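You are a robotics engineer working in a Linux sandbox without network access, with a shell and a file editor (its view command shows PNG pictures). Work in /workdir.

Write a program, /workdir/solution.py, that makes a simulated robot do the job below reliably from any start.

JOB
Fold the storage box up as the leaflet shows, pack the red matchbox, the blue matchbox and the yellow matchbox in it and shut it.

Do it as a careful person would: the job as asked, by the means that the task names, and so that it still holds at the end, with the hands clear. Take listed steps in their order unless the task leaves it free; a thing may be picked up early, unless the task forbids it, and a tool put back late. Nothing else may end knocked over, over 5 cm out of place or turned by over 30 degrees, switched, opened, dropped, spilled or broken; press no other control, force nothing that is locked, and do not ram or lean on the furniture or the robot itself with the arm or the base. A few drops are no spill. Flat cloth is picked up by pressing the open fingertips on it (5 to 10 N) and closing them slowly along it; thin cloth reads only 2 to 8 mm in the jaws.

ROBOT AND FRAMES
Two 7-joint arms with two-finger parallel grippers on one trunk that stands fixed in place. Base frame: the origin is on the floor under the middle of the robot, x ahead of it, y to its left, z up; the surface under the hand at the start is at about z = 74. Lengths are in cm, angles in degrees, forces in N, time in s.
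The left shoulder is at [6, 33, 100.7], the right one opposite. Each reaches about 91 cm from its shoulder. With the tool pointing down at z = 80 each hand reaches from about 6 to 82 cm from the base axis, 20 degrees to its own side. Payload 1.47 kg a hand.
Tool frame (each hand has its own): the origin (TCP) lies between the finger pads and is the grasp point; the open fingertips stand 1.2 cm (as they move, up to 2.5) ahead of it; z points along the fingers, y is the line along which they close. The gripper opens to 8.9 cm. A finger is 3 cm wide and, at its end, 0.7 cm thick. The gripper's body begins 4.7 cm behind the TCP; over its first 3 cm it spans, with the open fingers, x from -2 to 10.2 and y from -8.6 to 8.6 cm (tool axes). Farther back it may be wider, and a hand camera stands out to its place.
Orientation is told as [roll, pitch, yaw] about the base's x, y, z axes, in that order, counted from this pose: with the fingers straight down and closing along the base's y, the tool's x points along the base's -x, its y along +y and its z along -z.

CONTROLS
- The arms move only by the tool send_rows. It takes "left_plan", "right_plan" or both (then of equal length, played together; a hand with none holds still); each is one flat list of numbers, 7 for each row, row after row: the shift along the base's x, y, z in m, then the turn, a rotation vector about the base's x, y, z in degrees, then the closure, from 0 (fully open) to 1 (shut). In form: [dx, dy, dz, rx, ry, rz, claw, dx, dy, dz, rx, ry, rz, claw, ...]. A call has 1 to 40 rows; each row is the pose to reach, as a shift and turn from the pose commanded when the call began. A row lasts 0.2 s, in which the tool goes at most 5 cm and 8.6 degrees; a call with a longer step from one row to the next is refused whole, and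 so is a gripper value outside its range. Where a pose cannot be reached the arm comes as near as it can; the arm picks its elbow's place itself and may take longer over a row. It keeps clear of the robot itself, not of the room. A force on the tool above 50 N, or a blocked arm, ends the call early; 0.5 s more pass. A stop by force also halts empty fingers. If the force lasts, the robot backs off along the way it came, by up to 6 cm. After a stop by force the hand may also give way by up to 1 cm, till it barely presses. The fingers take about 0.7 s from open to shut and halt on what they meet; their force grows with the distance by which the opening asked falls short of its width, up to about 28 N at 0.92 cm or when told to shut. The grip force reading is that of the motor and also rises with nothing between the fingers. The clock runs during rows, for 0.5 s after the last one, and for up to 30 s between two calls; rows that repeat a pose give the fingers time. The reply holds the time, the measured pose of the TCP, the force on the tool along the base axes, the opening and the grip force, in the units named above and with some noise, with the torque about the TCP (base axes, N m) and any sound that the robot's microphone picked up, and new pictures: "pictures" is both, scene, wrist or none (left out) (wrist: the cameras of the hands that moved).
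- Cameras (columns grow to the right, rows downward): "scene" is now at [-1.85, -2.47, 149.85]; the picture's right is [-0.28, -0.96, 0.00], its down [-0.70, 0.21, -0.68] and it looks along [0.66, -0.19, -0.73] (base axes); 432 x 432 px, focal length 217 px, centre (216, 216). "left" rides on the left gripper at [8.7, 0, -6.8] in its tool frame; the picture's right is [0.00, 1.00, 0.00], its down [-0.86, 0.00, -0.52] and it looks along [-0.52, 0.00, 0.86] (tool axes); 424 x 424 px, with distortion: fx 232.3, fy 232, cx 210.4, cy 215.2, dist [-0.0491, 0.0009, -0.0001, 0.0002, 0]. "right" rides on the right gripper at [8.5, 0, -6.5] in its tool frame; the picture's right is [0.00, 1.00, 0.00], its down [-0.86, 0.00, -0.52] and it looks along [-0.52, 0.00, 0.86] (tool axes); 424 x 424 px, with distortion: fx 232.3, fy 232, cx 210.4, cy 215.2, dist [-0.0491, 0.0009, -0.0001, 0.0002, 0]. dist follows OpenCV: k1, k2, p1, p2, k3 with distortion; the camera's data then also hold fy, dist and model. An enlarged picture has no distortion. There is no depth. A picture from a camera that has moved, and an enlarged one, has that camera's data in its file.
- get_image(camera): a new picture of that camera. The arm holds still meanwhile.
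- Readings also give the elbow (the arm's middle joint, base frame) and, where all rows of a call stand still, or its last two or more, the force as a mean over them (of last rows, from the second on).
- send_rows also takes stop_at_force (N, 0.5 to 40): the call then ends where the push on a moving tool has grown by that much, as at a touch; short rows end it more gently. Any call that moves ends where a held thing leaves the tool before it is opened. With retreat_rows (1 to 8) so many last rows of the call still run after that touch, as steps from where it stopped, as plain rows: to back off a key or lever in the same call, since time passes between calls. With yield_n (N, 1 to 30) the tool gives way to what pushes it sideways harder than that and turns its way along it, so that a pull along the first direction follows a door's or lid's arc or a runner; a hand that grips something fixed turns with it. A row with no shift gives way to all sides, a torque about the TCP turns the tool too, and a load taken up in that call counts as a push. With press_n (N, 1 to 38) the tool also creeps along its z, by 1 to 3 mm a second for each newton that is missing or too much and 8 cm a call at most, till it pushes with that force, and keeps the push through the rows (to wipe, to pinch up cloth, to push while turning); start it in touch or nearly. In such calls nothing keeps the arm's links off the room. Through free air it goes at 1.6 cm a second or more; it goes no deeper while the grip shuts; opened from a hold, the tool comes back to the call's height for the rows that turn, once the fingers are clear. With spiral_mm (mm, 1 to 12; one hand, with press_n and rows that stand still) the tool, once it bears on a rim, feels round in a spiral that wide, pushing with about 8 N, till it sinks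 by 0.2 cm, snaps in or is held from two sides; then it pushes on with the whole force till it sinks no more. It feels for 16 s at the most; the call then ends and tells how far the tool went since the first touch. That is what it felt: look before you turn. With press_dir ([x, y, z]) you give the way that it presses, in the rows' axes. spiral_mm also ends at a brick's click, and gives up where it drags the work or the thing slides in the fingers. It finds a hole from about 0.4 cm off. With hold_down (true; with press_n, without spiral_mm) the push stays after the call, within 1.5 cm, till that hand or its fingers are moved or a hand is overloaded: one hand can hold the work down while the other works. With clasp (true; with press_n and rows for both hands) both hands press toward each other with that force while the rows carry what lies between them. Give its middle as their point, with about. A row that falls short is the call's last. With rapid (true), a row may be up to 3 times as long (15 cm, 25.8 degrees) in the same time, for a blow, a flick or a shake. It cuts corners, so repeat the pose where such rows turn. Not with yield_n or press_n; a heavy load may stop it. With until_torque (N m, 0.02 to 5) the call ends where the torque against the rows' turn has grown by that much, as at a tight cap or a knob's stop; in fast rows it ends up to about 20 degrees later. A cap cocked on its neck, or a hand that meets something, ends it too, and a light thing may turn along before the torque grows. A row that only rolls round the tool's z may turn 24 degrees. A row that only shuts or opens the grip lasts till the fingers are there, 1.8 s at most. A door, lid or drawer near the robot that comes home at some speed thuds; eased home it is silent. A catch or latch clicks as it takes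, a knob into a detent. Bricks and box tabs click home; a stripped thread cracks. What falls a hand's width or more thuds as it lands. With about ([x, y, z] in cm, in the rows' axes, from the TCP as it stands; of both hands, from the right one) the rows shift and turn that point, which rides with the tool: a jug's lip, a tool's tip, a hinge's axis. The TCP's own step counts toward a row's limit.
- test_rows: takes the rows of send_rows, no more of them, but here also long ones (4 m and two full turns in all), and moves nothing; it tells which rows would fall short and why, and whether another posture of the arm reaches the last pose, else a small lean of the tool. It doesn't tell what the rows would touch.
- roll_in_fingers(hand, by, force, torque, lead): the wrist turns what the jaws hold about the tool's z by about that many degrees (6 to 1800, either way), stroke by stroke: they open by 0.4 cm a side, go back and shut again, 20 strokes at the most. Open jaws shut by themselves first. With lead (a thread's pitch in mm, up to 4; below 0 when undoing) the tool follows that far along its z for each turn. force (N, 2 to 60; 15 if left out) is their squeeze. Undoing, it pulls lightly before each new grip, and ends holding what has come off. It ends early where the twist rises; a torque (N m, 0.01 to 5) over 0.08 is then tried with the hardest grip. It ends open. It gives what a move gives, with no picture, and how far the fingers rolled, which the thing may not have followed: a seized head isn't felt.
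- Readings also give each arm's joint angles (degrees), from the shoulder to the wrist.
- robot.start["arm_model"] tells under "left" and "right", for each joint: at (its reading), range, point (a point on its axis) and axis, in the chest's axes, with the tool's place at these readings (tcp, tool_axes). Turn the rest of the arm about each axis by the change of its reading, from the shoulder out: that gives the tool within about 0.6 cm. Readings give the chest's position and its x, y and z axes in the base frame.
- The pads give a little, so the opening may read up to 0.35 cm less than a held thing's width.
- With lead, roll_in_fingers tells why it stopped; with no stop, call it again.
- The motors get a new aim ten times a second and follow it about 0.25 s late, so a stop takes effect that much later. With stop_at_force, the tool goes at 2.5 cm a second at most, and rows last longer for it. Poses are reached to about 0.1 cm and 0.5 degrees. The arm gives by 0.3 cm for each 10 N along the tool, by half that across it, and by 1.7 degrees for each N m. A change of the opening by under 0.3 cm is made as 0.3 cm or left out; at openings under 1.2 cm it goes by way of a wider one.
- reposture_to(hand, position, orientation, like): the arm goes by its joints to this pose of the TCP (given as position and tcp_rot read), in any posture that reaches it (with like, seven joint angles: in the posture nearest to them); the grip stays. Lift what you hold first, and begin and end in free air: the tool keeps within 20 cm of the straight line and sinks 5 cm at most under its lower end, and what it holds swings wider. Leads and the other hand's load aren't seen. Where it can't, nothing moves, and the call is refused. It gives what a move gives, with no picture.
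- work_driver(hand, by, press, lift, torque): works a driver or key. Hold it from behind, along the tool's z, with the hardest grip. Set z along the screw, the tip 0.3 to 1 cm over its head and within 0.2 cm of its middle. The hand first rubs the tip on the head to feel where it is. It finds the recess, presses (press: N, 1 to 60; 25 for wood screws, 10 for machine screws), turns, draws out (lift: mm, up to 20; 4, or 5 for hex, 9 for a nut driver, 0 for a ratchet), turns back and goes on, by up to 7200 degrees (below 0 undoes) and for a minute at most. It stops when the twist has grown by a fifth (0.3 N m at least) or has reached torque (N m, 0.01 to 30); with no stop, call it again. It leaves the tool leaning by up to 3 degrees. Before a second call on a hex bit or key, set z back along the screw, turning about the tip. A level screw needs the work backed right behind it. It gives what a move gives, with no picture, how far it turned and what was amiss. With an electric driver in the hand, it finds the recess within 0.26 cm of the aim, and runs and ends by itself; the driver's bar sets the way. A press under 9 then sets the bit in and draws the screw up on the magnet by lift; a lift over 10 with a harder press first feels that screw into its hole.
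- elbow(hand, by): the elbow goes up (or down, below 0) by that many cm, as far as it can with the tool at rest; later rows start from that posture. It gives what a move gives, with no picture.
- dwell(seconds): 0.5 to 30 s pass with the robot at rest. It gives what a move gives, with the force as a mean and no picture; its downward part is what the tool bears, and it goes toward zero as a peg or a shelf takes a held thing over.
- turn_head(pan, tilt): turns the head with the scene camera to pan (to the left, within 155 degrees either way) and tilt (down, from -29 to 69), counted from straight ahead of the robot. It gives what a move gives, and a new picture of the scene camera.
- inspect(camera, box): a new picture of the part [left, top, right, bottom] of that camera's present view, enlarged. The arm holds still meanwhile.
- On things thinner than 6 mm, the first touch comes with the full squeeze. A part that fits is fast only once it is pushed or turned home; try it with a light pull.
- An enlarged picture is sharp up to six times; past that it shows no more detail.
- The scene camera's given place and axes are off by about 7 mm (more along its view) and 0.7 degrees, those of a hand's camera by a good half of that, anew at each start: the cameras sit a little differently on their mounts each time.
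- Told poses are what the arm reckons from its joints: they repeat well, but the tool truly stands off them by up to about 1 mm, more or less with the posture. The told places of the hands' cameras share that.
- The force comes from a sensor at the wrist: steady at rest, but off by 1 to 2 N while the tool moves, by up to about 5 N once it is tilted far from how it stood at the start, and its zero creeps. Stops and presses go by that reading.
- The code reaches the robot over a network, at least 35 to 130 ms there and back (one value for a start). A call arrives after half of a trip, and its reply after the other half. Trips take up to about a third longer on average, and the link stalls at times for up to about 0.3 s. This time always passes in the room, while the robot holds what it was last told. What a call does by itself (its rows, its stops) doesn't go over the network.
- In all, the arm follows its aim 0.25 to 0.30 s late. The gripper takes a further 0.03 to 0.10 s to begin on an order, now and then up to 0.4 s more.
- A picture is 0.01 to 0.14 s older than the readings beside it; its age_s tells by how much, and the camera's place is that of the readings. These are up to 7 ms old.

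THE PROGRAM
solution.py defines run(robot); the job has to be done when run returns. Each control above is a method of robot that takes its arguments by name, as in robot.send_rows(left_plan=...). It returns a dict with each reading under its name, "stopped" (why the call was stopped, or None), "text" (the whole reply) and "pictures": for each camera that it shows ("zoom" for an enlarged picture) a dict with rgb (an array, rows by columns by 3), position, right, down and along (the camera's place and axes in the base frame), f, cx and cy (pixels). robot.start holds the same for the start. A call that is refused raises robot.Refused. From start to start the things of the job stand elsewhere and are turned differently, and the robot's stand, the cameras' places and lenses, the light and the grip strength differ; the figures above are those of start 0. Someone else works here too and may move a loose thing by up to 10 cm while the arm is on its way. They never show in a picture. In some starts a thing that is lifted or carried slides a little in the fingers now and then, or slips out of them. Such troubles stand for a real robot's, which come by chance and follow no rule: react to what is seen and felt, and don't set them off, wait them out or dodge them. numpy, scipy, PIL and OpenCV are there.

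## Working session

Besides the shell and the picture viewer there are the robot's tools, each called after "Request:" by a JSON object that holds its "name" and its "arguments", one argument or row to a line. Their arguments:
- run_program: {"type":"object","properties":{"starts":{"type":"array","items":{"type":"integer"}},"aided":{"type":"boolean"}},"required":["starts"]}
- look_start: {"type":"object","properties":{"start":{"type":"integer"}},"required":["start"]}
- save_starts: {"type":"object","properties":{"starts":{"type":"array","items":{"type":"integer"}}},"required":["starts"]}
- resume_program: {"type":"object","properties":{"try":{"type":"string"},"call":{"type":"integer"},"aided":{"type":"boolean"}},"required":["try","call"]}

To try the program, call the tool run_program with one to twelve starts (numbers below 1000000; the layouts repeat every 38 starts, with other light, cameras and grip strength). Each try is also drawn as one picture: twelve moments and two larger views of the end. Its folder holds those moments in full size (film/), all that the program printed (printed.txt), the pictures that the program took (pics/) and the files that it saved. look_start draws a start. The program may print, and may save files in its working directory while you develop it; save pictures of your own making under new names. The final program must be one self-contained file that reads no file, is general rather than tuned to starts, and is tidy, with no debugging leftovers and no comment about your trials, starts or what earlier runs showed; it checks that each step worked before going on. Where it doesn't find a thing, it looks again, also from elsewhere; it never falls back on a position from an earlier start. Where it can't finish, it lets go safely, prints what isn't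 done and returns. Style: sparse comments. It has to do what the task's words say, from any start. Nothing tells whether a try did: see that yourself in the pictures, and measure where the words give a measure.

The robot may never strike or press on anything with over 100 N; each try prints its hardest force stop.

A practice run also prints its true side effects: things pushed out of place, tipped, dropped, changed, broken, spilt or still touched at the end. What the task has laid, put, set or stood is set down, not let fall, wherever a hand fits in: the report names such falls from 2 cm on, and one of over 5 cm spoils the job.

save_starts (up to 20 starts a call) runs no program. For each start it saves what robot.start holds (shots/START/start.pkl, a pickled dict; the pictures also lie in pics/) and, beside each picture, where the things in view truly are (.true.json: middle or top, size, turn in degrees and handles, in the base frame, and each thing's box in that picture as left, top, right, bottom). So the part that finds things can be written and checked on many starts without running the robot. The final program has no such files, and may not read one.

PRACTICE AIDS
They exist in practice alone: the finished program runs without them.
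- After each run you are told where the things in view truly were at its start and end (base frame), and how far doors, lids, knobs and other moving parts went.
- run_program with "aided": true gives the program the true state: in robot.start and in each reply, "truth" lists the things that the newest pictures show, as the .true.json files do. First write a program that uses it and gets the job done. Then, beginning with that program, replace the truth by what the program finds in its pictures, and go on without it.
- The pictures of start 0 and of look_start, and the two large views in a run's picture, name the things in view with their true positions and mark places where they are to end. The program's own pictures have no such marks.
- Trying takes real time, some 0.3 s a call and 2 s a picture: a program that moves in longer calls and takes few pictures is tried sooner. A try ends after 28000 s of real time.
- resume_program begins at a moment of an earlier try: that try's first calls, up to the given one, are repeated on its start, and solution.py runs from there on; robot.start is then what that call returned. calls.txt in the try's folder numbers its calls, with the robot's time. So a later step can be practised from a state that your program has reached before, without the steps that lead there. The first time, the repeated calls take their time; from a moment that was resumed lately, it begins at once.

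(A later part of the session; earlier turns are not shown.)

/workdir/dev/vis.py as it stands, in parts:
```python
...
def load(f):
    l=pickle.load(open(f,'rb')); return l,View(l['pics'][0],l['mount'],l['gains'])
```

```bash
cd /workdir; grep -n '!!' runs/060_start*/trace.txt | grep -v 'heard: click' | grep -v start19 | grep -v start17 | cut -c6-280; cat dev/inner.py; python dev/inner.py 060_start{15,3,14,1,12,6,19,10,13,16,18}
```

```text
060_start12/trace.txt:474:!! 471 pack1 r right hand out of reach, approached as far as the arm can: row 7 (row 7: joint 7 at its end (1 is at the shoulder); short by 3.6 cm and 3.0 degrees)
060_start13/trace.txt:162:!! 169 back r stopped in row 10 (right hand): the force on the tool passed its limit at 55 N (the readings are from after the stop); the commanded pose is now the measured one
import sys,re
for run in sys.argv[1:]:
    A={}; out=[]; on=False
    for line in open('runs/%s/trace.txt'%run):
        m=re.match(r'(\d+) (\w+) t\d+ ([lr]) tip\[(.*?)\] F\[(.*?)\] w(\S+) (.*)',line)
        if not m: continue
        A.update({k:v for k,v in re.findall(r'(\w+)=(-?[\d.]+)',m[7])})
        if m[2] not in('inL','inR') or m[3]!=m[2][2].lower(): continue
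        S=m[2][2]; tip=[float(v) for v in m[4].split()]; F=[float(v) for v in m[5].split()]; w=float(m[6])
        if 6<abs(tip[0])<9.5 and tip[2]<7.2 and abs(tip[1]+.4)<1:
            out.append('%s/%s/%s w%.1f x%.1f f%.0f%s'%(A.get(S+'OW'),A.get(S+'WT'),A.get(S+'IW'),w,abs(tip[0]),F[0],' CLICK' if 'click' in line else '')); on=(m[1],m[2])
        elif on and abs(tip[0])>15: print(run,on,' | '.join(out)); out=[]; on=False
060_start15 ('335', 'inL') 90/92/8 w3.0 x7.6 f-0 | 90/104/21 w3.7 x6.9 f-2 | 90/104/40 w3.0 x7.1 f-2 | 90/104/50 w2.6 x7.4 f-1 | 90/104/58 w2.0 x7.6 f-2 | 89/91/75 w1.7 x7.9 f-1 | 89/85/95 w0.7 x8.3 f-0 | 89/88/92 w0.7 x8.3 f-1 | 89/88/92 w2.5 x8.3 f0 | 89/88/92 w0.0 x8.2 f1 | 90/89/90 w0.0 x7.9 f0 CLICK
060_start15 ('376', 'inR') 90/96/9 w3.0 x7.5 f-1 | 90/104/24 w3.7 x6.8 f-1 | 90/104/40 w3.1 x7.0 f-1 | 90/104/51 w2.6 x7.3 f-0 | 90/104/58 w2.0 x7.6 f-3 | 89/93/73 w1.7 x7.8 f-5 | 89/89/91 w0.7 x8.3 f-3 CLICK | 89/89/91 w0.7 x8.3 f-3 | 89/89/91 w2.5 x8.3 f-1
060_start3 ('346', 'inL') 90/95/8 w2.9 x7.5 f-1 | 90/103/25 w3.7 x6.9 f-1 | 90/103/41 w2.9 x7.1 f-1 | 90/103/52 w2.5 x7.4 f-1 | 89/99/65 w2.0 x7.7 f-3 | 89/78/96 w1.2 x8.0 f-3 | 89/74/106 w0.7 x8.4 f-2 | 89/74/106 w0.7 x8.3 f-3 | 89/81/98 w2.5 x8.1 f0 | 89/81/98 w0.0 x8.2 f0 | 90/88/91 w0.0 x8.1 f-2 CLICK
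060_start3 ('382', 'inR') 89/96/8 w2.8 x7.5 f0 | 90/103/25 w3.6 x6.9 f-1 | 90/103/40 w3.2 x7.1 f-1 | 90/103/52 w2.4 x7.3 f-1 | 90/103/58 w2.0 x7.5 f-2 | 89/85/85 w1.4 x7.9 f-3 | 89/77/104 w0.7 x8.3 f-4 | 89/82/98 w0.7 x8.3 f-4 | 89/84/95 w2.5 x8.3 f-0 | 89/84/95 w0.0 x8.2 f-0 | 89/88/91 w0.0 x8.2 f-0 CLICK
060_start14 ('349', 'inL') 90/94/8 w3.0 x7.5 f1 | 90/104/25 w3.6 x6.9 f0 | 90/104/40 w3.1 x7.2 f1 | 90/104/50 w2.6 x7.4 f0 | 90/104/58 w2.0 x7.6 f0 | 89/93/74 w1.7 x7.8 f-1 | 89/89/91 w0.7 x8.3 f-0 | 89/89/91 w0.7 x8.3 f-0 | 89/89/91 w0.7 x8.4 f1 | 89/89/91 w2.5 x8.3 f0
060_start14 ('384', 'inR') 90/94/10 w3.0 x7.5 f1 | 90/104/23 w3.7 x6.9 f2 | 90/104/38 w3.1 x7.1 f1 | 90/104/50 w2.6 x7.3 f2 | 90/104/58 w2.0 x7.5 f1 | 89/92/74 w1.7 x7.8 f-2 | 89/85/94 w0.8 x8.3 f1 | 89/85/94 w0.8 x8.3 f0 | 89/85/94 w0.8 x8.3 f0 | 89/85/94 w2.5 x8.3 f0 | 89/85/93 w0.0 x8.2 f0 | 89/88/91 w0.0 x8.2 f0 CLICK
060_start1 ('379', 'inL') 88/95/11 w2.9 x7.5 f-1 | 90/101/29 w3.6 x6.9 f0 | 90/101/44 w2.9 x7.1 f0 | 90/101/53 w2.6 x7.4 f0 | 90/101/61 w2.0 x7.7 f0 | 90/74/103 w1.4 x8.0 f-0 | 90/74/103 w1.4 x7.9 f-0 | 90/74/106 w0.7 x8.3 f1 | 90/74/105 w0.7 x8.3 f1 | 90/80/99 w2.5 x8.3 f0 | 90/80/99 w0.0 x8.2 f-0 | 90/88/91 w0.0 x8.1 f-3 CLICK
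060_start1 ('415', 'inR') 89/95/9 w2.8 x7.6 f-0 | 90/104/24 w3.6 x6.8 f-0 | 90/104/40 w3.2 x7.1 f-1 | 90/104/50 w2.6 x7.3 f-1 | 90/104/58 w2.0 x7.6 f-2 | 89/94/71 w1.7 x7.8 f-4 | 89/75/105 w0.7 x8.3 f-2 | 89/81/99 w0.7 x8.3 f-2 | 89/83/96 w2.6 x8.3 f-0 | 89/83/96 w0.0 x8.2 f-0 | 89/88/91 w0.0 x8.2 f-0 CLICK
060_start12 ('406', 'inL') 88/95/13 w2.9 x7.5 f-0 | 90/102/27 w3.7 x6.8 f0 | 90/103/42 w3.0 x7.0 f0 | 90/103/50 w2.6 x7.3 f1 | 90/103/58 w2.0 x7.6 f2 | 89/93/73 w1.7 x7.8 f3 | 89/86/93 w0.7 x8.3 f2 | 89/86/93 w0.7 x8.3 f1 | 89/86/93 w0.7 x8.4 f1 | 89/86/93 w0.7 x8.4 f1 | 89/86/93 w2.5 x8.3 f1 | 89/86/93 w0.0 x8.2 f0 | 90/88/91 w0.0 x8.1 f-2 CLICK
060_start12 ('442', 'inR') 90/99/9 w2.9 x7.6 f0 | 90/104/25 w3.7 x6.9 f1 | 90/104/41 w3.2 x7.1 f-0 | 90/104/52 w2.5 x7.4 f1 | 90/104/58 w2.1 x7.6 f0 | 89/94/72 w1.8 x7.9 f-0 | 89/76/104 w0.7 x8.4 f1 | 89/82/98 w0.7 x8.4 f0 | 89/84/95 w2.5 x8.3 f0 | 89/84/95 w0.0 x8.2 f-0 | 89/89/90 w0.0 x8.2 f-0 CLICK
060_start6 ('346', 'inL') 87/92/15 w2.9 x7.5 f2 | 90/102/29 w3.6 x6.8 f1 | 90/102/43 w3.1 x7.1 f1 | 90/102/54 w2.5 x7.4 f1 | 90/102/59 w2.0 x7.5 f2 | 89/90/78 w1.6 x7.9 f4 | 89/78/103 w0.7 x8.3 f3 | 89/82/98 w0.7 x8.3 f3 | 89/84/96 w2.5 x8.4 f0 | 89/84/96 w0.0 x8.2 f0 | 90/88/91 w0.0 x8.1 f-0 CLICK
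060_start6 ('380', 'inR') 90/93/9 w3.0 x7.6 f2 | 90/104/23 w3.7 x7.0 f2 | 90/104/39 w3.0 x7.2 f1 | 90/104/40 w3.0 x7.2 f2 | 90/104/51 w2.6 x7.4 f1 | 90/104/51 w2.6 x7.4 f1 | 89/100/62 w2.0 x7.7 f0 | 89/100/62 w2.0 x7.7 f1 | 89/86/83 w1.5 x7.9 f0 | 89/74/106 w0.7 x8.3 f0 | 89/75/106 w0.7 x8.3 f1 | 89/81/98 w2.5 x8.3 f-0 | 89/81/98 w0.0 x8.2 f-0 | 89/89/90 w0.0 x8.2 f-1 CLICK
060_start19 ('361', 'inL') 90/98/7 w2.9 x7.5 f1 | 90/103/25 w3.9 x6.9 f1 | 90/103/40 w3.1 x7.1 f1 | 90/103/52 w2.5 x7.4 f-0 | 90/103/58 w2.0 x7.5 f0 | 90/94/71 w1.8 x7.8 f1 | 90/74/105 w0.8 x8.3 f1 | 90/74/105 w0.8 x8.3 f1 | 90/73/106 w2.5 x8.4 f1 | 90/73/106 w0.0 x8.2 f0 | 90/73/106 w0.0 x8.1 f-1
060_start19 ('407', 'inL') 90/73/104 w3.1 x7.6 f-0 | 90/73/104 w3.7 x6.9 f1 | 90/73/104 w3.1 x7.1 f0 | 90/73/104 w2.6 x7.4 f0 | 90/73/104 w1.9 x7.7 f0 | 90/73/104 w1.4 x7.9 f0 | 90/73/106 w0.7 x8.3 f3 | 90/76/104 w0.7 x8.3 f4 | 90/80/99 w2.5 x8.4 f1 | 90/80/99 w0.0 x8.3 f0 | 90/88/91 w0.0 x8.2 f-0 CLICK
060_start19 ('439', 'inR') 90/94/9 w3.0 x7.6 f1 | 90/104/22 w3.7 x7.0 f2 | 90/104/39 w3.0 x7.2 f1 | 90/104/39 w3.0 x7.2 f2 | 90/104/49 w2.7 x7.4 f2 | 90/104/58 w2.0 x7.6 f1 | 89/94/71 w1.7 x7.8 f-1 | 89/74/104 w0.8 x8.3 f2 | 89/74/104 w0.8 x8.3 f2 | 89/74/105 w2.5 x8.2 f-0 | 89/74/105 w0.0 x8.2 f-0 | 89/74/105 w0.0 x8.3 f0
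060_start10 ('365', 'inL') 90/96/8 w2.9 x7.5 f-0 | 90/103/24 w3.8 x6.9 f-1 | 90/103/40 w3.1 x7.2 f-2 | 90/103/53 w2.4 x7.5 f-3 | 90/103/58 w2.1 x7.7 f-1 | 89/87/82 w1.6 x8.0 f-1 | 89/84/96 w0.7 x8.5 f-1 | 89/84/96 w0.7 x8.3 f-2 | 89/86/96 w0.7 x8.3 f-2 | 89/86/94 w2.4 x8.3 f0 | 89/86/94 w0.0 x8.2 f-0 | 90/88/91 w0.0 x8.0 f0 CLICK
060_start10 ('396', 'inR') 90/96/9 w2.9 x7.6 f-1 | 90/103/23 w3.8 x6.8 f-0 | 90/103/40 w3.0 x7.1 f1 | 90/103/52 w2.5 x7.4 f2 | 90/103/58 w2.0 x7.6 f-0 | 89/86/82 w1.5 x7.9 f-1 | 89/78/103 w0.7 x8.3 f1 | 89/80/101 w0.7 x8.3 f1 | 89/82/97 w2.5 x8.3 f0 | 89/82/97 w0.0 x8.3 f0 | 89/89/90 w0.0 x8.3 f-0 CLICK
060_start13 ('393', 'inL') 88/93/10 w2.9 x7.5 f2 | 90/100/29 w3.8 x6.8 f1 | 90/102/42 w3.2 x7.1 f1 | 90/102/53 w2.7 x7.3 f1 | 90/102/59 w2.0 x7.6 f2 | 90/85/94 w1.4 x8.0 f-0 | 90/85/94 w1.4 x7.9 f0 | 90/86/94 w0.7 x8.3 f1 | 90/86/94 w0.7 x8.3 f1 | 90/86/93 w2.5 x8.3 f0 | 90/86/93 w0.0 x8.2 f-0 | 90/89/90 w0.0 x8.1 f-1 CLICK
060_start13 ('424', 'inR') 90/95/10 w3.0 x7.6 f1 | 90/104/23 w3.8 x6.9 f2 | 90/104/39 w3.1 x7.2 f1 | 90/104/51 w2.5 x7.5 f3 | 90/104/58 w2.0 x7.7 f1 | 89/97/68 w1.8 x7.9 f-1 | 89/75/105 w0.7 x8.4 f1 | 89/78/102 w0.7 x8.4 f1 | 89/82/97 w2.5 x8.4 f0 | 89/82/97 w0.0 x8.1 f0 | 89/88/91 w0.0 x8.2 f0 CLICK
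060_start16 ('340', 'inL') 88/97/10 w2.9 x7.5 f0 | 88/100/28 w3.8 x6.8 f0 | 89/100/45 w3.1 x7.1 f1 | 89/100/54 w2.5 x7.3 f0 | 89/100/62 w2.0 x7.7 f1 | 89/87/82 w1.6 x8.0 f0 | 89/74/105 w0.8 x8.3 f2 | 89/74/105 w0.8 x8.3 f3 | 89/73/106 w2.5 x8.3 f0 | 89/73/106 w0.0 x8.2 f-0 | 89/73/106 w0.0 x8.2 f-0
060_start18 ('357', 'inL') 88/96/10 w2.9 x7.5 f0 | 90/101/28 w3.6 x6.8 f0 | 90/102/42 w3.1 x7.1 f0 | 90/102/52 w2.6 x7.3 f1 | 90/102/60 w2.0 x7.7 f1 | 89/87/82 w1.6 x7.9 f0 | 89/75/104 w0.8 x8.3 f2 | 89/79/101 w0.8 x8.3 f2 | 89/82/97 w2.5 x8.3 f0 | 89/82/97 w0.0 x8.1 f0 | 90/88/91 w0.0 x8.0 f-2 CLICK
060_start18 ('392', 'inR') 90/94/9 w3.0 x7.6 f2 | 90/104/23 w3.8 x7.0 f4 | 90/104/38 w3.2 x7.2 f2 | 90/104/50 w2.6 x7.5 f2 | 90/104/57 w2.1 x7.7 f5 | 89/93/74 w1.7 x8.0 f4 | 89/86/93 w0.7 x8.4 f3 | 89/86/93 w0.8 x8.4 f5 | 89/86/93 w0.8 x8.4 f5 | 89/86/93 w2.6 x8.1 f0 | 89/86/93 w0.0 x8.2 f-0 | 89/88/91 w0.0 x8.2 f-2 CLICK
```

```bash
cd /workdir; python - <<'E'
import pickle,numpy as np
np.set_printoptions(precision=0,suppress=True,linewidth=200)
P={}
for n,tag,h,q in pickle.load(open('runs/060_start17/poses.pkl','rb')): P[n]=q
for n,tag,h,j,e,tip,ax in pickle.load(open('runs/060_start17/joints.pkl','rb')):
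    if h=='right': print(n,tag,np.array(j),np.array(e),P.get(n))
E
grep -n 'could not\|Trouble\|!!' runs/060_start19/trace.txt | cut -c1-250; sed -n '/^# .* inL/,/^# .* inR/p' runs/060_start19/trace.txt | sed -n '30,62p' | cut -c1-200
```

```text
3 survey [-49.  14.  70.  82. -14.  93. 166.] [ 16. -37. 129.] [ 55. -24. 112.   0.   0.  34.   9.]
5 survey [-71.  44. 102. 107. -43.  86.  29.] [ 17. -50. 122.] [ 53. -28. 100.   0.   0. 190.   9.]
7 survey [-30.  30.  67.  81. -27.  87. 120.] [ 23. -37. 125.] [ 59. -16. 104.   0.   0.  95.   9.]
12 park [-33.  60.  39.  60. -36.  70. 156.] [ 31. -45. 112.] [ 73. -49.  79.   0.   0.  26.   6.]
14 park [-33.  62.  38.  60. -36.  68. 155.] [ 31. -45. 111.] [ 73. -49.  77.   0.   0.  27.   6.]
15 park [-33.  64.  37.  60. -36.  66. 155.] [ 31. -46. 110.] [ 73. -49.  74.   0.   0.  27.   6.]
16 park [-33.  64.  37.  60. -36.  66. 155.] [ 31. -46. 110.] [ 73. -49.  74.   0.   0.  27.   3.]
17 park [-33.  62.  37.  60. -35.  68. 155.] [ 31. -45. 111.] [ 73. -49.  77.   0.   0.  27.   3.]
18 park [-33.  62.  37.  60. -35.  68. 155.] [ 31. -45. 111.] [ 73. -49.  77.   0.   0.  27.   3.]
19 park [-55.  49.  35.  82. -31.  58. 167.] [ 23. -52. 116.] [ 61. -65.  77.   0.   0.   0.   3.]
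20 park [-55.  52.  35.  82. -33.  56. 168.] [ 23. -52. 115.] [ 61. -65.  74.   0.   0.   0.   3.]
21 park [-55.  52.  34.  82. -33.  56. 168.] [ 23. -53. 115.] [ 61. -65.  74.   0.   0.   0.   6.]
22 park [-56.  48.  36.  82. -30.  60. 166.] [ 22. -51. 117.] [ 61. -65.  79.   0.   0.   0.   6.]
25 park [  1.  70.  46.  44. -44.  79. 112.] [ 35. -29. 107.] [ 73. -11.  79.   0.   0. 100.   6.]
27 park [  1.  71.  45.  45. -44.  76. 110.] [ 35. -29. 107.] [ 73. -11.  77.   0.   0. 102.   6.]
28 park [  0.  74.  48.  45. -48.  75. 111.] [ 35. -29. 105.] [ 73. -11.  74.   0.   0. 102.   6.]
29 park [ -0.  74.  48.  45. -48.  75. 111.] [ 35. -29. 106.] [ 73. -11.  74.   0.   0. 102.   3.]
30 park [  0.  72.  48.  45. -46.  77. 111.] [ 35. -29. 106.] [ 73. -11.  77.   0.   0. 102.   3.]
31 park [-12.  66.  48.  58. -45.  72. 108.] [ 34. -35. 109.] [ 73. -19.  77.   0.   0. 102.   3.]
32 park [-85.  56.  65. 101. -57.  64.   0.] [ 13. -58. 115.] [ 53. -65.  77.   0.   0. 180.   3.]
33 park [-84.  58.  62. 101. -59.  61.   0.] [ 13. -58. 114.] [ 53. -65.  74.   0.   0. 180.   3.]
34 park [-84.  58.  62. 100. -59.  61.   0.] [ 13. -59. 114.] [ 53. -65.  74.  -0.  -0. 180.   6.]
35 park [-86.  53.  66. 100. -54.  64.  -2.] [ 13. -57. 117.] [ 53. -65.  79.  -0.  -0. 180.   6.]
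37 park [-145.    5.  150.  118.   -3.   62.  175.] [  9. -34. 130.] [ 53. -27. 100.  -4.   0.  -3.   9.]
38 park [-160.    4.  165.  118.   -2.   62.  176.] [  9. -33. 130.] [ 53. -27. 100.  -4.   0.  -3.   9.]
39 park [-171.    4.  175.  118.   -1.   62.  175.] [  9. -33. 130.] [ 53. -27. 100.  -4.   0.  -3.   9.]
40 park [-170.    4.  174.  118.   -0.   62.  176.] [  9. -33. 130.] [ 53. -27. 100.  -4.   0.  -3.   9.]
41 park [-170.    4.  174.  118.    0.   63.  175.] [  9. -33. 130.] [ 53. -27. 100.  -4.   0.  -3.   9.]
42 park [-170.    4.  174.  118.    1.   63.  176.] [  9. -33. 130.] [ 53. -27. 100.  -4.   0.  -3.   9.]
279:!! 275 outL l left hand out of reach, approached as far as the arm can: row 4 (row 4: joint 1, 7 at its end (1 is at the shoulder); short by 1.3 cm and 0.0 degrees)
281:!! 276 outL l left hand out of reach, approached as far as the arm can: row 1 (row 1: joint 1, 7 at its end (1 is at the shoulder); short by 2.5 cm and 0.0 degrees)
283:!! 277 outL l left hand out of reach, approached as far as the arm can: row 1 (row 1: joint 1, 7 at its end (1 is at the shoulder); short by 3.6 cm and 1.0 degrees)
285:!! 278 outL l left hand out of reach, approached as far as the arm can: row 1 (row 1: joint 1, 7 at its end (1 is at the shoulder); short by 4.2 cm and 1.0 degrees)
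287:!! 279 outL l left hand out of reach, approached as far as the arm can: row 1 (row 1: joint 1, 7 at its end (1 is at the shoulder); short by 2.3 cm and 1.0 degrees)
289:!! 280 outL l left hand out of reach, approached as far as the arm can: row 1 (row 1: joint 1, 7 at its end (1 is at the shoulder); short by 2.3 cm and 1.0 degrees)
472:    raise Trouble('the box was not found as it should be')
473:<run_path>.Trouble: the box was not found as it should be
360 inL t726 l tip[-8.2 -0.4  7. ] F[0.2 0.1 0.2] w0.00  
361 inL t729 l tip[-8.1 -0.4  5.8] F[-0.9  0.2  1.8] w0.00  stopped in row 10 (left hand): touch
362 inL t730 l tip[-8.2 -0.4  8.8] F[ 0.3 -0.   0.5] w0.00  
363 inL t731 l tip[-8.2 -0.4 12.7] F[0.6 0.4 0.4] w0.00  
364 inL t733 r tip[ 8.   5.8 12.4] F[-0.1 -0.5 -0.4] w5.00  
365 inL t734 r tip[12.1  5.4 20.6] F[ 0.  -0.4 -0.3] w5.00  
366 inL t736 l tip[-22.  -5.  17.] F[0.6 0.1 0.1] w0.00  
367 inL t738 r tip[21.9 -5.1 16.9] F[-0.1 -0.3 -0.6] w0.00  
368 inL t741 r tip[ 0.   1.6 25.5] F[ 0.1 -0.6 -0.1] w8.86  
370 inL t743 r tip[ 4.1  1.5 31. ] F[ 0.2 -0.5 -0.4] w8.86  
372 inL t745 r tip[-2.9 -1.9 33. ] F[ 0.1 -0.7 -0.4] w8.86  
@ 373 inL box [ 44.1 -29.7] 8 err [-0.2  0.2] -1 FW=93/86 BW=91/89 LBE=86/90 RBE=87/86 LFE=86/90 RFE=83/85 ROW=46/45 LOW=46/90 LWT=58/73 LIW=38/105
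374 inL t747 r tip[22.1 -5.  17. ] F[-0.1 -0.4 -0.5] w0.00  
375 inL t748 r tip[22.1 -5.  29. ] F[-0.1 -0.4 -0.2] w0.00  
376 inL t752 reposture right [-40.8, -1.0, 3.8, 103.2, 13.8, 92.3, 6.7] 
377 inL t753 r tip[22. -5. 17.] F[ 0.1 -0.1  0. ] w0.00  
378 inL t754 l tip[-21.9  -5.   17.1] F[0.5 0.4 0.1] w0.00  
379 inL t755 l tip[-22.   -5.   29.1] F[0.5 0.  0.1] w0.00  
380 inL t761 reposture left [41.4, -8.1, 8.1, 117.3, 14.2, 54.3, 141.4] 
381 inL t762 l tip[-22.   -5.1  17. ] F[ 0.1 -0.2  0.6] w0.00  
382 inL t765 l tip[-3.9 -5.8  2. ] F[0.4 0.4 0.1] w5.04  
383 inL t766 l tip[-3.8 -5.3  2. ] F[ 0.4 -0.2  0.4] w0.22 RFE=87 FW=90 x=44.1 yaw=8 
384 inL t767 r tip[22. -5. 17.] F[-0.1 -0.4 -0.2] w0.00  
385 inL t769 r tip[22. -5. 17.] F[-0.2 -0.5 -0.2] w0.00  
386 inL t771 r tip[ 8.   4.9 12.4] F[-0.2 -0.5 -0.3] w6.01  
387 inL t774 r tip[ 8.   5.7 12.4] F[-0.9 -1.1 -0.4] w0.22 BW=86 L=3 
388 inL t775 l tip[-3.8 -5.6  2. ] F[ 0.6 -0.2  0.1] w2.99  
389 inL t776 l tip[-3.9 -5.6 10. ] F[ 0.3 -0.1  0.4] w2.99  
390 inL t778 l tip[-22.  -5.  17.] F[ 1.  -0.2 -0.1] w0.00 x=44.3 
391 inL t779 l tip[-22.1  -5.   29. ] F[0.9 0.2 0. ] w0.00  
392 inL t785 reposture left [38.0, -8.3, 11.3, 117.4, 14.9, 54.2, -129.1] 
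393 inL t786 l tip[-22.  -5.  17.] F[ 0.3 -0.1 -0.2] w0.00 BW=88 
394 inL t789 l tip[-17.3  -0.4   3.4] F[-0.1  0.1  0.2] w0.00 LIW=104 L=2 
```

```bash
cd /workdir; sed -n '/^# .* back/,/^# .* beL/p' runs/060_start13/trace.txt | cut -c1-220 | head -75
```

```text
# 142 back t295
143 back t296 r tip[34.2 -1.3 17.1] F[-0.3  0.5  0. ] w0.00  
144 back t297 l tip[-21.9  -4.9  17.1] F[ 1.4 -0.7 -0.6] w0.00  
145 back t298 l tip[-21.9  -5.   17.1] F[ 1.5 -0.4 -1.1] w0.00  
146 back t301 l tip[-3.8 -5.7  2. ] F[ 0.2 -0.2 -0.2] w5.00  
147 back t303 l tip[-3.8 -5.4  2. ] F[-0.2 -0.2  1.3] w0.20 FW=90 
148 back t306 l tip[ 8.8 -5.8  2.1] F[0.2 0.  2. ] w0.20 x=49.1 y=-27.8 yaw=8 
149 back t307 l tip[-3.8 -5.6  2. ] F[-0.  -0.1 -0.1] w3.00 FW=84 
150 back t309 l tip[-3.8 -5.5 10.1] F[ 0.1 -0.6  0.3] w3.00  
151 back t310 l tip[-22.  -5.  17.] F[ 1.  -0.6 -0.4] w0.00  
152 back t311 r tip[22.  -4.9 17. ] F[0.2 0.4 0.1] w0.00  
153 back t314 r tip[-0.   1.6 25.5] F[-0.  -0.1 -0.1] w8.88  
@ 154 back box [ 48.8 -27.8] 8 err [-0.2 -0.1] -0 FW=89/84
155 back t316 r tip[22.  -4.8 17. ] F[ 0.2  0.4 -0.1] w0.00  
156 back t317 r tip[22.  -5.1 16.9] F[-0.  -0.1  0. ] w0.00  
157 back t320 r tip[21.9 -5.1 17. ] F[ 0.2  0.5 -0.3] w0.00  
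158 back t323 r tip[ 3.8 -5.9  1.9] F[0.1 0.3 0.1] w4.96  
159 back t325 r tip[ 3.8 -5.4  2. ] F[ 0.3 -0.2  0.3] w0.20 FW=90 x=48.7 
160 back t326 l tip[-22.1  -5.   17. ] F[ 1.5 -0.4 -0.9] w0.00  
161 back t327 l tip[-22.1  -5.   17. ] F[ 1.2 -0.7 -0.9] w0.00  
162 back t329 l tip[-6.   8.7  3.6] F[ 1.4 -0.5 -0.7] w0.00  
163 back t331 l tip[-6.   8.7  1.4] F[ 1.6 -0.5 -0.7] w0.00  
164 back t332 l tip[-6.   8.7  0.8] F[ 1.5 -0.5  0. ] w0.00  stopped in row 4 (left hand): touch
165 back t333 l tip[-6.   8.8  0.8] F[-1.5 -2.8  7.2] w0.00  
166 back t337 r tip[ 3.8  1.1 10.9] F[-0.2  0.  -0.3] w0.00 FW=84 BW=8 x=49.1 y=-28.1 yaw=9 tilt=8  13 (right hand): the held thing left the tool; the commanded pose is now the measured one
167 back t339 r tip[ 3.8  1.2 10.9] F[ 0.1  0.1 -0.4] w0.00  
168 back t342 l tip[-20.1  -2.1  17.4] F[ 1.3 -0.3 -0.7] w0.00  
169 back t345 r tip[ 3.7 -3.9  4.5] F[-0.3 -0.1 -0.8] w0.00 BW=10 tilt=2 at 55 N (the readings are from after the stop); the commanded pose is now the measured one
!! 169 back r stopped in row 10 (right hand): the force on the tool passed its limit at 55 N (the readings are from after the stop); the commanded pose is now the measured one
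170 back t346 r tip[ 3.7 -3.8  4.6] F[-0.1  0.1 -0.2] w1.48 FW=80 x=48.5 tilt=4 
171 back t351 r tip[ 3.7 -3.5 13.6] F[ 0.2  0.2 -0.2] w1.48 FW=78 x=48.2 yaw=8 tilt=9 
172 back t352 l tip[-22.   -5.1  16.9] F[ 0.8 -0.6 -0.7] w0.00  
173 back t354 r tip[22. -5. 17.] F[-0.1  0.1 -0.1] w0.00  
174 back t355 r tip[22. -5. 29.] F[-0.  -0.2 -0.4] w0.00  
175 back t357 reposture right [-45.4, 3.8, 13.6, 98.1, 14.6, 91.1, 11.8] 
176 back t359 r tip[22.  -5.  16.9] F[ 0.   0.2 -0.6] w0.00  
177 back t363 r tip[-0.1  1.5 25.5] F[-0.  -0.2 -0.2] w8.88  
@ 178 back box [ 48.2 -28.3] 8 err [ 0.  -0.1] -0 FW=84/78 BW=9/10
179 back t366 r tip[22. -5. 17.] F[ 0.   0.3 -0.1] w0.00  
180 back t367 r tip[22. -5. 17.] F[ 0.2  0.5 -0.2] w0.00  
181 back t370 r tip[22. -5. 17.] F[ 0.1  0.1 -0.1] w0.00  
182 back t373 r tip[ 3.8 -5.8  2. ] F[ 0.2 -0.  -0.3] w5.04  
183 back t375 r tip[ 3.8 -5.4  2. ] F[ 0.4 -0.1 -0.4] w0.20 FW=81 x=48.0 y=-28.3 
184 back t376 l tip[-22.   -5.1  16.9] F[ 0.7 -0.3 -1. ] w0.00  
185 back t376 l tip[-22.1  -5.   17. ] F[ 1.1 -0.6 -0.8] w0.00  
186 back t379 l tip[-6.   8.7  3.6] F[ 1.2 -0.4 -0.3] w0.00  
187 back t380 l tip[-6.1  8.7  1.4] F[ 1.2 -0.1 -0.9] w0.00  
188 back t382 l tip[-6.   8.8  0.8] F[ 1.3 -0.6  0.1] w0.00  stopped in row 4 (left hand): touch
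189 back t383 l tip[-6.   8.8  0.8] F[-1.3 -1.6  6.7] w0.00  
190 back t389 r tip[ 3.8  1.1 10.8] F[ 1.7 -0.9 -1.4] w0.20 FW=59 BW=61 L=6 x=51.3 y=-27.9 tilt=67 
191 back t391 l tip[-20.1  -2.1  17.6] F[ 1.2 -0.8  0. ] w0.00 FW=80 LFE=-12 BW=36 x=52.9 y=-27.6 tilt=46 
192 back t394 r tip[ 3.8 -5.4  1.9] F[ 0.2 -0.1 -0.1] w0.20 FW=81 BW=25 x=48.0 y=-28.3 tilt=9 
193 back t396 l tip[-5.9 -0.   3.5] F[ 1.4 -0.3  0. ] w0.00  
194 back t398 l tip[-5.9  0.1  1.8] F[ 1.1 -0.6 -0.2] w0.00 LOW=1 FW=83 y=-28.5 yaw=7 tilt=8 stopped in row 5 (left hand): touch
195 back t400 r tip[ 4.  -5.4  1.9] F[ 0.4 -0.2 -0.2] w1.68  
196 back t404 r tip[ 3.9 -5.4 10.9] F[ 0.5 -0.1 -0.3] w1.68 L=-0 
197 back t406 l tip[-6.   0.1  1.8] F[ 1.6 -0.4 -0.5] w1.48  
198 back t410 l tip[-9.7 -0.7  9.9] F[ 1.2 -0.5  0. ] w1.48 x=48.5 tilt=24 
199 back t412 l tip[-22.  -5.  17.] F[ 1.3 -0.3 -0.3] w0.00  
200 back t414 r tip[22.1 -5.  17. ] F[ 0.   0.2 -0.2] w0.00  
201 back t417 r tip[ 0.   1.5 25.5] F[ 0.1 -0.3 -0.3] w8.88  
@ 202 back box [ 48.  -28.5] 7 err [-0.5 -0.1] 0 FW=81/82 BW=24/24
203 back t420 r tip[22.1 -5.  17. ] F[ 0.4 -0.1 -0.4] w0.00  
204 back t420 l tip[-22.1  -5.   17. ] F[ 1.2 -0.2 -0.7] w0.00  
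205 back t421 l tip[-22.  -5.  17.] F[ 1.5 -0.3 -0.7] w0.00  
206 back t424 l tip[-6.  -0.   3.6] F[ 1.5 -0.6 -0.2] w0.00 BW=24 x=48.3 yaw=8 tilt=16 
207 back t425 l tip[-6.1  0.   1.4] F[ 1.3 -0.6  0. ] w0.00 x=48.1 tilt=5 
208 back t427 l tip[-6.   0.   0.8] F[ 1.7 -0.1  0.4] w0.00 tilt=0 stopped in row 5 (left hand): touch
209 back t428 l tip[-5.9  0.1  0.8] F[-3.3 -3.7 14.2] w0.00  
210 back t429 r tip[22.1 -5.  17. ] F[ 0.3 -0.1 -0.6] w0.00  
211 back t430 r tip[22. -5. 17.] F[ 0.1  0.1 -0.6] w0.00  
212 back t433 r tip[10.5 18.3  1.2] F[ 1.3  0.4 -0.3] w0.00  
213 back t438 r tip[7.8 7.5 9.9] F[-0.   0.6  0. ] w0.00 BW=90 L=5 RLW=8 x=48.6 yaw=10 
214 back t440 r tip[ 9.5 17.3  4.3] F[ 0.8  0.1 -0.3] w0.00 BW=46 L=1 RLW=8 
215 back t442 l tip[-8.1 -0.   5.9] F[ 1.5 -0.5 -0.4] w0.00 BW=41 x=48.4 y=-28.3 
```

```bash
cd /workdir; python - <<'E'
import pickle,numpy as np
np.set_printoptions(precision=0,suppress=True,linewidth=200)
def show(run,hand,lo,hi):
    P={}
    for n,tag,h,q in pickle.load(open(f'runs/{run}/poses.pkl','rb')): P[n]=q
    for n,tag,h,j,e,tip,ax in pickle.load(open(f'runs/{run}/joints.pkl','rb')):
        if h==hand and lo<=n<=hi: print(run,n,tag,np.array(j),np.array(e),P.get(n))
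show('060_start19','left',262,292)
print(); show('060_start3','right',20,42)
import glob
for f in sorted(glob.glob('runs/060*/joints.pkl')):
    J=pickle.load(open(f,'rb')); out=f[9:-11]
    for hand in ('left','right'):
        j=[(n,t,np.array(a)) for n,t,h,a,*_ in J if h==hand]
        out+=' | '+hand+' '+','.join(sorted({'%s:%s'%(t,''.join(str(k+1) for k in (0,2,4,6) if abs(a[k])>(120,0,120,0,120,0,172)[k])) for n,t,a in j if abs(a[[0,2,4]]).max()>120 or abs(a[6])>172}))
    print(out)
E
grep -n ' outL ' runs/060_start19/trace.txt | grep -v '!!' | cut -c1-170 | sed -n 1,28p
```

```text
060_start19 263 outL [ 49.  -2.   4. 131.  16.  34. 141.] [  8.  30. 130.] [ 35.  -9.  91.  -3.  20. 280.   0.]
060_start19 264 outL [ 47. -10.   4. 119.  12.  54. 146.] [  6.  32. 130.] [ 35.  -9. 103.  -3.  20. 280.   0.]
060_start19 266 outL [  37.   -3.   15.  132.   18.   34. -131.] [  8.  30. 130.] [35. -9. 91. -3. 20. 10.  0.]
060_start19 272 outL [ 154.  -37. -114.  148.   -4.  -15. -140.] [ 26.  37. 123.] [38. -8. 81. -8. 44. 10.  0.]
060_start19 273 outL [ 175.  -48. -129.  138.   -1.  -23. -144.] [ 30.  31. 118.] [ 39. -13.  75.  -8.  44.  10.   0.]
060_start19 275 outL [ 175.  -50. -114.  134.   38.  -32. -176.] [ 30.  30. 118.] [ 41. -21.  78. -16.  43.  13.   0.]
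060_start19 276 outL [ 176.  -50. -114.  134.   38.  -32. -176.] [ 30.  30. 118.] [ 41. -21.  78. -16.  43.  13.   0.]
060_start19 277 outL [ 175.  -50. -114.  134.   38.  -32. -175.] [ 30.  30. 118.] [ 41. -21.  78. -16.  43.  13.   0.]
060_start19 278 outL [ 176.  -50. -114.  134.   38.  -31. -175.] [ 30.  30. 118.] [ 41. -21.  78. -16.  43.  13.   0.]
060_start19 279 outL [ 175.  -50. -114.  134.   37.  -31. -175.] [ 30.  30. 118.] [ 41. -21.  78. -16.  43.  13.   0.]
060_start19 280 outL [ 175.  -50. -114.  133.   38.  -31. -175.] [ 30.  30. 118.] [ 41. -21.  78. -16.  43.  13.   0.]
060_start19 283 outL [ 175.  -50. -114.  134.   38.  -31. -175.] [ 30.  30. 118.] [ 41. -15.  80. -16.  44.  13.   2.]
060_start19 284 outL [ 152.  -31.  -98.  150.   26.  -21. -156.] [ 22.  36. 125.] [ 38.  -9.  86. -16.  44.  13.   2.]
060_start19 285 outL [ 109.   -5.  -56.  132.    9.   33. -122.] [ 10.  31. 130.] [35. -9. 91. -3. 20. 13.  0.]

060_start3 20 park [-54.  34.  14. 106. -12.  41. 147.] [ 19. -49. 122.] [ 49. -70.  74.  -0.  -0.   0.   6.]
060_start3 21 park [-54.  29.  15. 106. -10.  47. 145.] [ 18. -47. 124.] [ 48. -70.  79.   0.  -0.   0.   6.]
060_start3 23 park [-97. -98.  46. 119.  74. 128. 175.] [ 14.  -4. 100.] [ 44. -19. 100.  -3.   2. -34.   9.]
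060_start3 25 park [-85. -96.  84. 128.  91.  99. 106.] [ 9. -4. 98.] [ 48. -19.  77.   0.   0.  41.   9.]
060_start3 26 park [-84. -97.  87. 129.  94.  97. 106.] [ 8. -4. 98.] [ 48. -19.  75.   0.   0.  41.   9.]
060_start3 27 park [-84. -97.  88. 129.  94.  96. 106.] [ 8. -4. 97.] [ 48. -19.  73.   0.   0.  41.   9.]
060_start3 28 park [-84. -97.  88. 129.  94.  96. 106.] [ 8. -4. 97.] [ 48. -19.  74.   0.  -0.  41.   9.]
060_start3 29 park [-73. -93.  91. 146.  92.  92.  52.] [ 2. -3. 99.] [ 40. -23.  74.   0.  -0.  91.   9.]
060_start3 30 park [-73. -92.  84. 145.  86.  95.  51.] [  2.  -4. 100.] [ 40. -23.  78.   0.  -0.  90.   9.]
060_start3 31 park [-73. -92.  84. 145.  86.  95.  51.] [  2.  -3. 100.] [ 40. -23.  78.   0.  -0.  90.   9.]
060_start3 32 park [-84. -90.  49. 129.  64. 117. 155.] [  7.  -4. 104.] [ 40. -22. 100.  -4.   1. -15.   9.]
060_start3 34 park [-78. -92.  86. 140.  88.  94.  75.] [  5.  -3. 100.] [ 43. -23.  77.   0.   0.  67.   9.]
060_start3 35 park [-78. -92.  90. 140.  91.  92.  75.] [  5.  -3. 100.] [ 43. -23.  75.   0.   0.  67.   9.]
060_start3 36 park [-78. -93.  90. 140.  92.  92.  75.] [ 5. -3. 99.] [ 43. -23.  73.   0.   0.  67.   9.]
060_start3 37 park [-78. -93.  90. 140.  92.  92.  75.] [ 5. -3. 99.] [ 43. -23.  74.   0.   0.  67.   9.]
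060_start3 38 park [-68. -88.  92. 150.  90.  88.  42.] [  0.  -4. 102.] [ 38. -24.  74.   0.  -0. 100.   9.]
060_start3 39 park [-68. -87.  84. 150.  84.  90.  42.] [ -0.  -4. 103.] [ 38. -23.  78.   0.  -0. 100.   9.]
060_start3 40 park [-80. -88.  47. 134.  59. 115. 138.] [  5.  -4. 105.] [ 37. -23. 100.  -4.  -0.   0.   9.]
060_start3 42 park [-113.  -70.   76.   60.   81.  108.  128.] [ 21. -10. 112.] [ 61.   1. 100.  -3.  -2.  55.   9.]
start1 | left beL:7,outL:7 | right back:1,beR:1,feL:1,feR:1,front:1,inL:1,inR:1,outL:1,outR:1,pack1:1,pack1:7,pack2:1,pack2:7,pack3:1,pack3:7,park:1,park:13,park:7,shut:1,survey:1,survey:13,tuck:1,wingL:1,wingR:1
start10 | left front:3,outL:3 | right back:1,feL:1,pack1:7,pack2:7,pack3:7,park:1,park:13,park:3,park:7,tuck:7
start12 | left inL:7,outL:7 | right back:1,beL:1,front:7,inL:1,inR:7,outL:1,outR:1,pack1:7,pack2:7,pack3:7,park:7
start13 | left front:7,outL:7 | right back:1,back:7,front:7,inR:7,pack1:7,pack2:13,pack2:7,pack3:7,park:1,park:13,park:3,park:7
start14 | left back:7,beL:5,beL:7,feR:7,front:3,front:7,inL:7,outL:7,shut:7,tuck:7,wingL:7,wingR:7 | right feL:1,inL:1,park:1,park:13,park:3
start15 | left back:7,beL:5,beL:7,feL:7,front:3,front:7,inL:7,inR:7,outL:7,outR:7,tuck:7,wingL:7,wingR:7 | right feL:1,park:1,park:13,park:3,park:7
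start16 | left front:7 | right back:13,beR:7,feL:7,feR:7,front:7,inL:7,outL:7,outR:7,park:1,park:13,park:7
start17 | left  | right park:137
start18 | left front:7 | right pack3:7,park:7
start19 | left front:7,outL:1,outL:13,outL:17,outL:7 | right back:1,front:13,front:3,inL:1
start3 | left back:7,beL:7,front:3,front:7,inL:7 | right back:1,inL:1,park:1,park:5,park:7
start6 | left front:3,wingL:3 | right back:1,feL:1,pack2:7,park:1,park:13,park:7
265:# 262 outL t524
266:263 outL t525 l tip[-21.9  -5.   17. ] F[0.5 0.1 0.2] w0.00  
267:264 outL t526 l tip[-22.  -5.  29.] F[ 0.4 -0.1 -0.7] w0.00  
268:265 outL t532 reposture left [36.4, -9.9, 14.1, 119.0, 15.0, 53.7, -126.6] 
269:266 outL t534 l tip[-22.  -5.  17.] F[0.7 0.1 0.6] w0.00  
270:267 outL t535 r tip[22.1 -5.  16.9] F[ 0.  -0.3 -0.4] w0.00  
271:268 outL t538 r tip[22. -5. 17.] F[-0.2 -0.5 -0.1] w0.00  
272:269 outL t540 r tip[ 3.9 -5.8  2. ] F[ 0.4 -0.2 -0.2] w5.04  
273:270 outL t542 r tip[ 3.9 -5.3  2.1] F[ 0.3 -0.4 -0.3] w0.22 RFE=87 FW=90 
274:271 outL t543 r tip[ 4.3 -5.5  3. ] F[ 0.2 -0.1 -0.5] w0.22 RFE=85 FW=87 BW=76 y=-30.0 tilt=12 
275:272 outL t546 l tip[-22.5  -1.7   6.9] F[0.6 0.2 0.3] w0.00  
276:273 outL t548 l tip[-17.6  -1.4   1. ] F[0.4 0.  0.4] w0.00  
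277:274 outL t549 r tip[ 3.9 -5.5  2. ] F[ 0.4 -0.5  1. ] w0.22 FW=88 LIW=8 LOW=14 LWT=8 y=-29.8 yaw=9 tilt=0 
278:275 outL t550 l tip[-15.7  -0.3   4.9] F[ 0.   0.1 -0.3] w0.00 LIW=7 LOW=37 yaw=10 w 4 (row 4: joint 1, 7 at its end (1 is at the shoulder); short by 1.3 cm and 0.0 d
280:276 outL t551 l tip[-15.5  -0.3   5.1] F[ 0.4  0.2 -0.2] w0.00 LOW=39 LWT=7 yaw=9 w 1 (row 1: joint 1, 7 at its end (1 is at the shoulder); short by 2.5 cm and 0.0 de
282:277 outL t552 l tip[-15.3  -0.2   5.4] F[-0.3 -0.  -0.3] w0.00 LOW=41 w 1 (row 1: joint 1, 7 at its end (1 is at the shoulder); short by 3.6 cm and 1.0 degrees)
284:278 outL t553 l tip[-15.2  -0.3   5.5] F[-0.3  0.4 -0.6] w0.00  w 1 (row 1: joint 1, 7 at its end (1 is at the shoulder); short by 4.2 cm and 1.0 degrees)
286:279 outL t554 l tip[-15.   -0.3   5.7] F[ 0.3  0.1 -0.1] w0.00 LIW=6 LOW=44 w 1 (row 1: joint 1, 7 at its end (1 is at the shoulder); short by 2.3 cm and 1.0 degrees)
288:280 outL t554 l tip[-14.9  -0.3   5.8] F[0.  0.2 0. ] w0.00 yaw=10 w 1 (row 1: joint 1, 7 at its end (1 is at the shoulder); short by 2.3 cm and 1.0 degrees)
290:281 outL t556 r tip[ 3.9 -5.5  2. ] F[-0.  -0.2 -0.1] w1.69 FW=86 LIW=2 LOW=24 LWT=2 x=44.5 y=-33.5 tilt=3 
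291:282 outL t560 r tip[ 3.8 -5.7 11. ] F[ 0.3 -0.4 -0.4] w1.69 LOW=19 y=-33.7 tilt=0 
292:283 outL t562 l tip[-14.9  -0.3   5.7] F[ 0.4 -0.1  0.4] w1.48  
293:284 outL t566 l tip[-21.4  -1.4  11.8] F[0.2 0.6 0.2] w1.48  
294:285 outL t567 l tip[-22.   -4.9  16.9] F[0.2 0.3 0.3] w0.00  
295:286 outL t570 r tip[21.9 -4.9 17. ] F[ 0.1 -0.4 -0.1] w0.00  
296:287 outL t574 r tip[ 0.   1.5 25.4] F[-0.  -0.2  0. ] w8.86  
297:@ 288 outL box [ 44.4 -33.5] 9 err [-0.2  0.2] -1 FW=92/86 BW=79/76 LBE=87/84 RBE=88/86 LFE=90/87 RFE=85/85 ROW=53/46 LOW=18/19
298:289 outL t577 r tip[21.9 -5.  17. ] F[-0.1 -0.3  0.1] w0.00  
```

```bash
cd /workdir; python - <<'E'
import pickle,numpy as np,glob
np.set_printoptions(precision=0,suppress=True,linewidth=200)
for run in ('060_start6','060_start10','060_start18','060_start15','060_start1'):
    P={}
    for n,tag,h,q in pickle.load(open(f'runs/{run}/poses.pkl','rb')): P[n]=q
    for n,tag,h,j,e,tip,ax in pickle.load(open(f'runs/{run}/joints.pkl','rb')):
        if h=='left' and tag=='outL' and n in P and (np.hypot(*P[n][3:5])>30): print(run,n,tag,np.array(j),np.array(e),P.get(n))
M=pickle.load(open('/workdir/shots/15/start.pkl','rb'))['arm_model']
print(M['left'])
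E
```

```text
060_start6 302 outL [ -25.   39.   72.  148.   17.  -18. -155.] [ 26.  37. 122.] [38. -8. 81. -9. 44. 11.  0.]
060_start6 303 outL [  -4.   49.   55.  138.   11.  -25. -153.] [ 30.  31. 118.] [ 39. -13.  75.  -9.  44.  11.   0.]
060_start6 305 outL [  20.   43.   43.  123.   25.  -25. -149.] [ 26.  22. 120.] [ 41. -21.  78. -18.  42.  15.   0.]
060_start6 306 outL [  -7.   35.   59.  146.   15.  -29. -146.] [ 26.  31. 123.] [ 39. -10.  80. -18.  42.  15.   0.]
060_start10 307 outL [ -28.   40.   74.  146.   22.  -12. -165.] [ 26.  38. 122.] [38. -8. 81. -6. 45.  7.  0.]
060_start10 308 outL [  -7.   49.   54.  136.    6.  -19. -153.] [ 30.  32. 118.] [ 39. -13.  75.  -6.  45.   7.   0.]
060_start10 310 outL [  17.   43.   43.  124.   17.  -22. -147.] [ 27.  23. 119.] [ 41. -21.  78. -14.  43.  11.   0.]
060_start10 311 outL [ -10.   35.   57.  145.    4.  -24. -142.] [ 26.  32. 123.] [ 40. -10.  80. -14.  43.  11.   0.]
060_start18 316 outL [ -23.   38.   68.  147.    9.  -18. -148.] [ 26.  36. 122.] [ 39.  -8.  81. -10.  44.  12.   0.]
060_start18 317 outL [  -4.   49.   53.  136.    8.  -24. -150.] [ 30.  30. 117.] [ 40. -13.  75. -10.  44.  12.   0.]
060_start18 319 outL [  21.   43.   41.  121.   25.  -23. -149.] [ 26.  22. 119.] [ 43. -21.  78. -18.  42.  16.   0.]
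060_start18 320 outL [  -6.   35.   57.  144.   14.  -28. -145.] [ 26.  31. 123.] [ 41. -10.  80. -18.  42.  16.   0.]
060_start15 294 outL [  -5.   39.   74.  154.   34.  -40. -150.] [ 26.  30. 122.] [ 28. -11.  81. -14.  43.  18.   0.]
060_start15 295 outL [  12.   51.   57.  142.   26.  -44. -150.] [ 29.  24. 117.] [ 30. -16.  75. -14.  43.  18.   0.]
060_start15 297 outL [  35.   44.   44.  123.   45.  -38. -152.] [ 23.  17. 119.] [ 33. -24.  78. -22.  40.  21.   0.]
060_start15 298 outL [  16.   33.   58.  149.   35.  -44. -140.] [ 22.  24. 124.] [ 30. -13.  80. -22.  40.  21.   0.]
060_start1 334 outL [ -30.   42.   64.  130.   21.    6. -175.] [ 27.  40. 121.] [49. -4. 81. -4. 45.  5.  0.]
060_start1 335 outL [ -17.   55.   54.  123.   -2.   -1. -159.] [ 32.  36. 115.] [50. -9. 75. -4. 45.  5.  0.]
060_start1 337 outL [   4.   49.   44.  114.    3.   -8. -148.] [ 30.  28. 117.] [ 52. -17.  78. -13.  44.   9.   0.]
060_start1 338 outL [ -23.   44.   58.  132.   -5.   -8. -150.] [ 28.  38. 120.] [ 51.  -6.  80. -13.  44.   9.   0.]
{'at': [46.76, 5.01, 2.66, 92.36, -0.24, 82.76, -130.6], 'range': [[-175.0, 175.0], [-116.0, 118.0], [-175.0, 175.0], [-3.0, 181.0], [-175.0, 175.0], [-95.0, 178.0], [-175.0, 175.0]], 'point': [[6.0, 33.0, 0.0], [6.0, 33.0, 0.0], [7.75, 31.14, 29.19], [11.15, 27.16, 28.73], [33.91, 0.62, 32.02], [33.91, 0.62, 32.02], [38.84, -5.14, 22.31]], 'axis': [[0.0, 0.0, -1.0], [0.7285, 0.685, 0.0], [-0.0598, 0.0636, -0.9962], [0.7595, 0.6505, -0.0041], [-0.6448, 0.7535, 0.1282], [0.7598, 0.6501, 0.0001], [0.0013, -0.0017, 1.0]], 'slides': [False, False, False, False, False, False, False], 'tcp': [38.82, -5.11, 7.33], 'tool_axes': [[-1.0, 0.0009, 0.0013], [0.0009, 1.0, 0.0017], [-0.0013, 0.0017, -1.0]]}
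```

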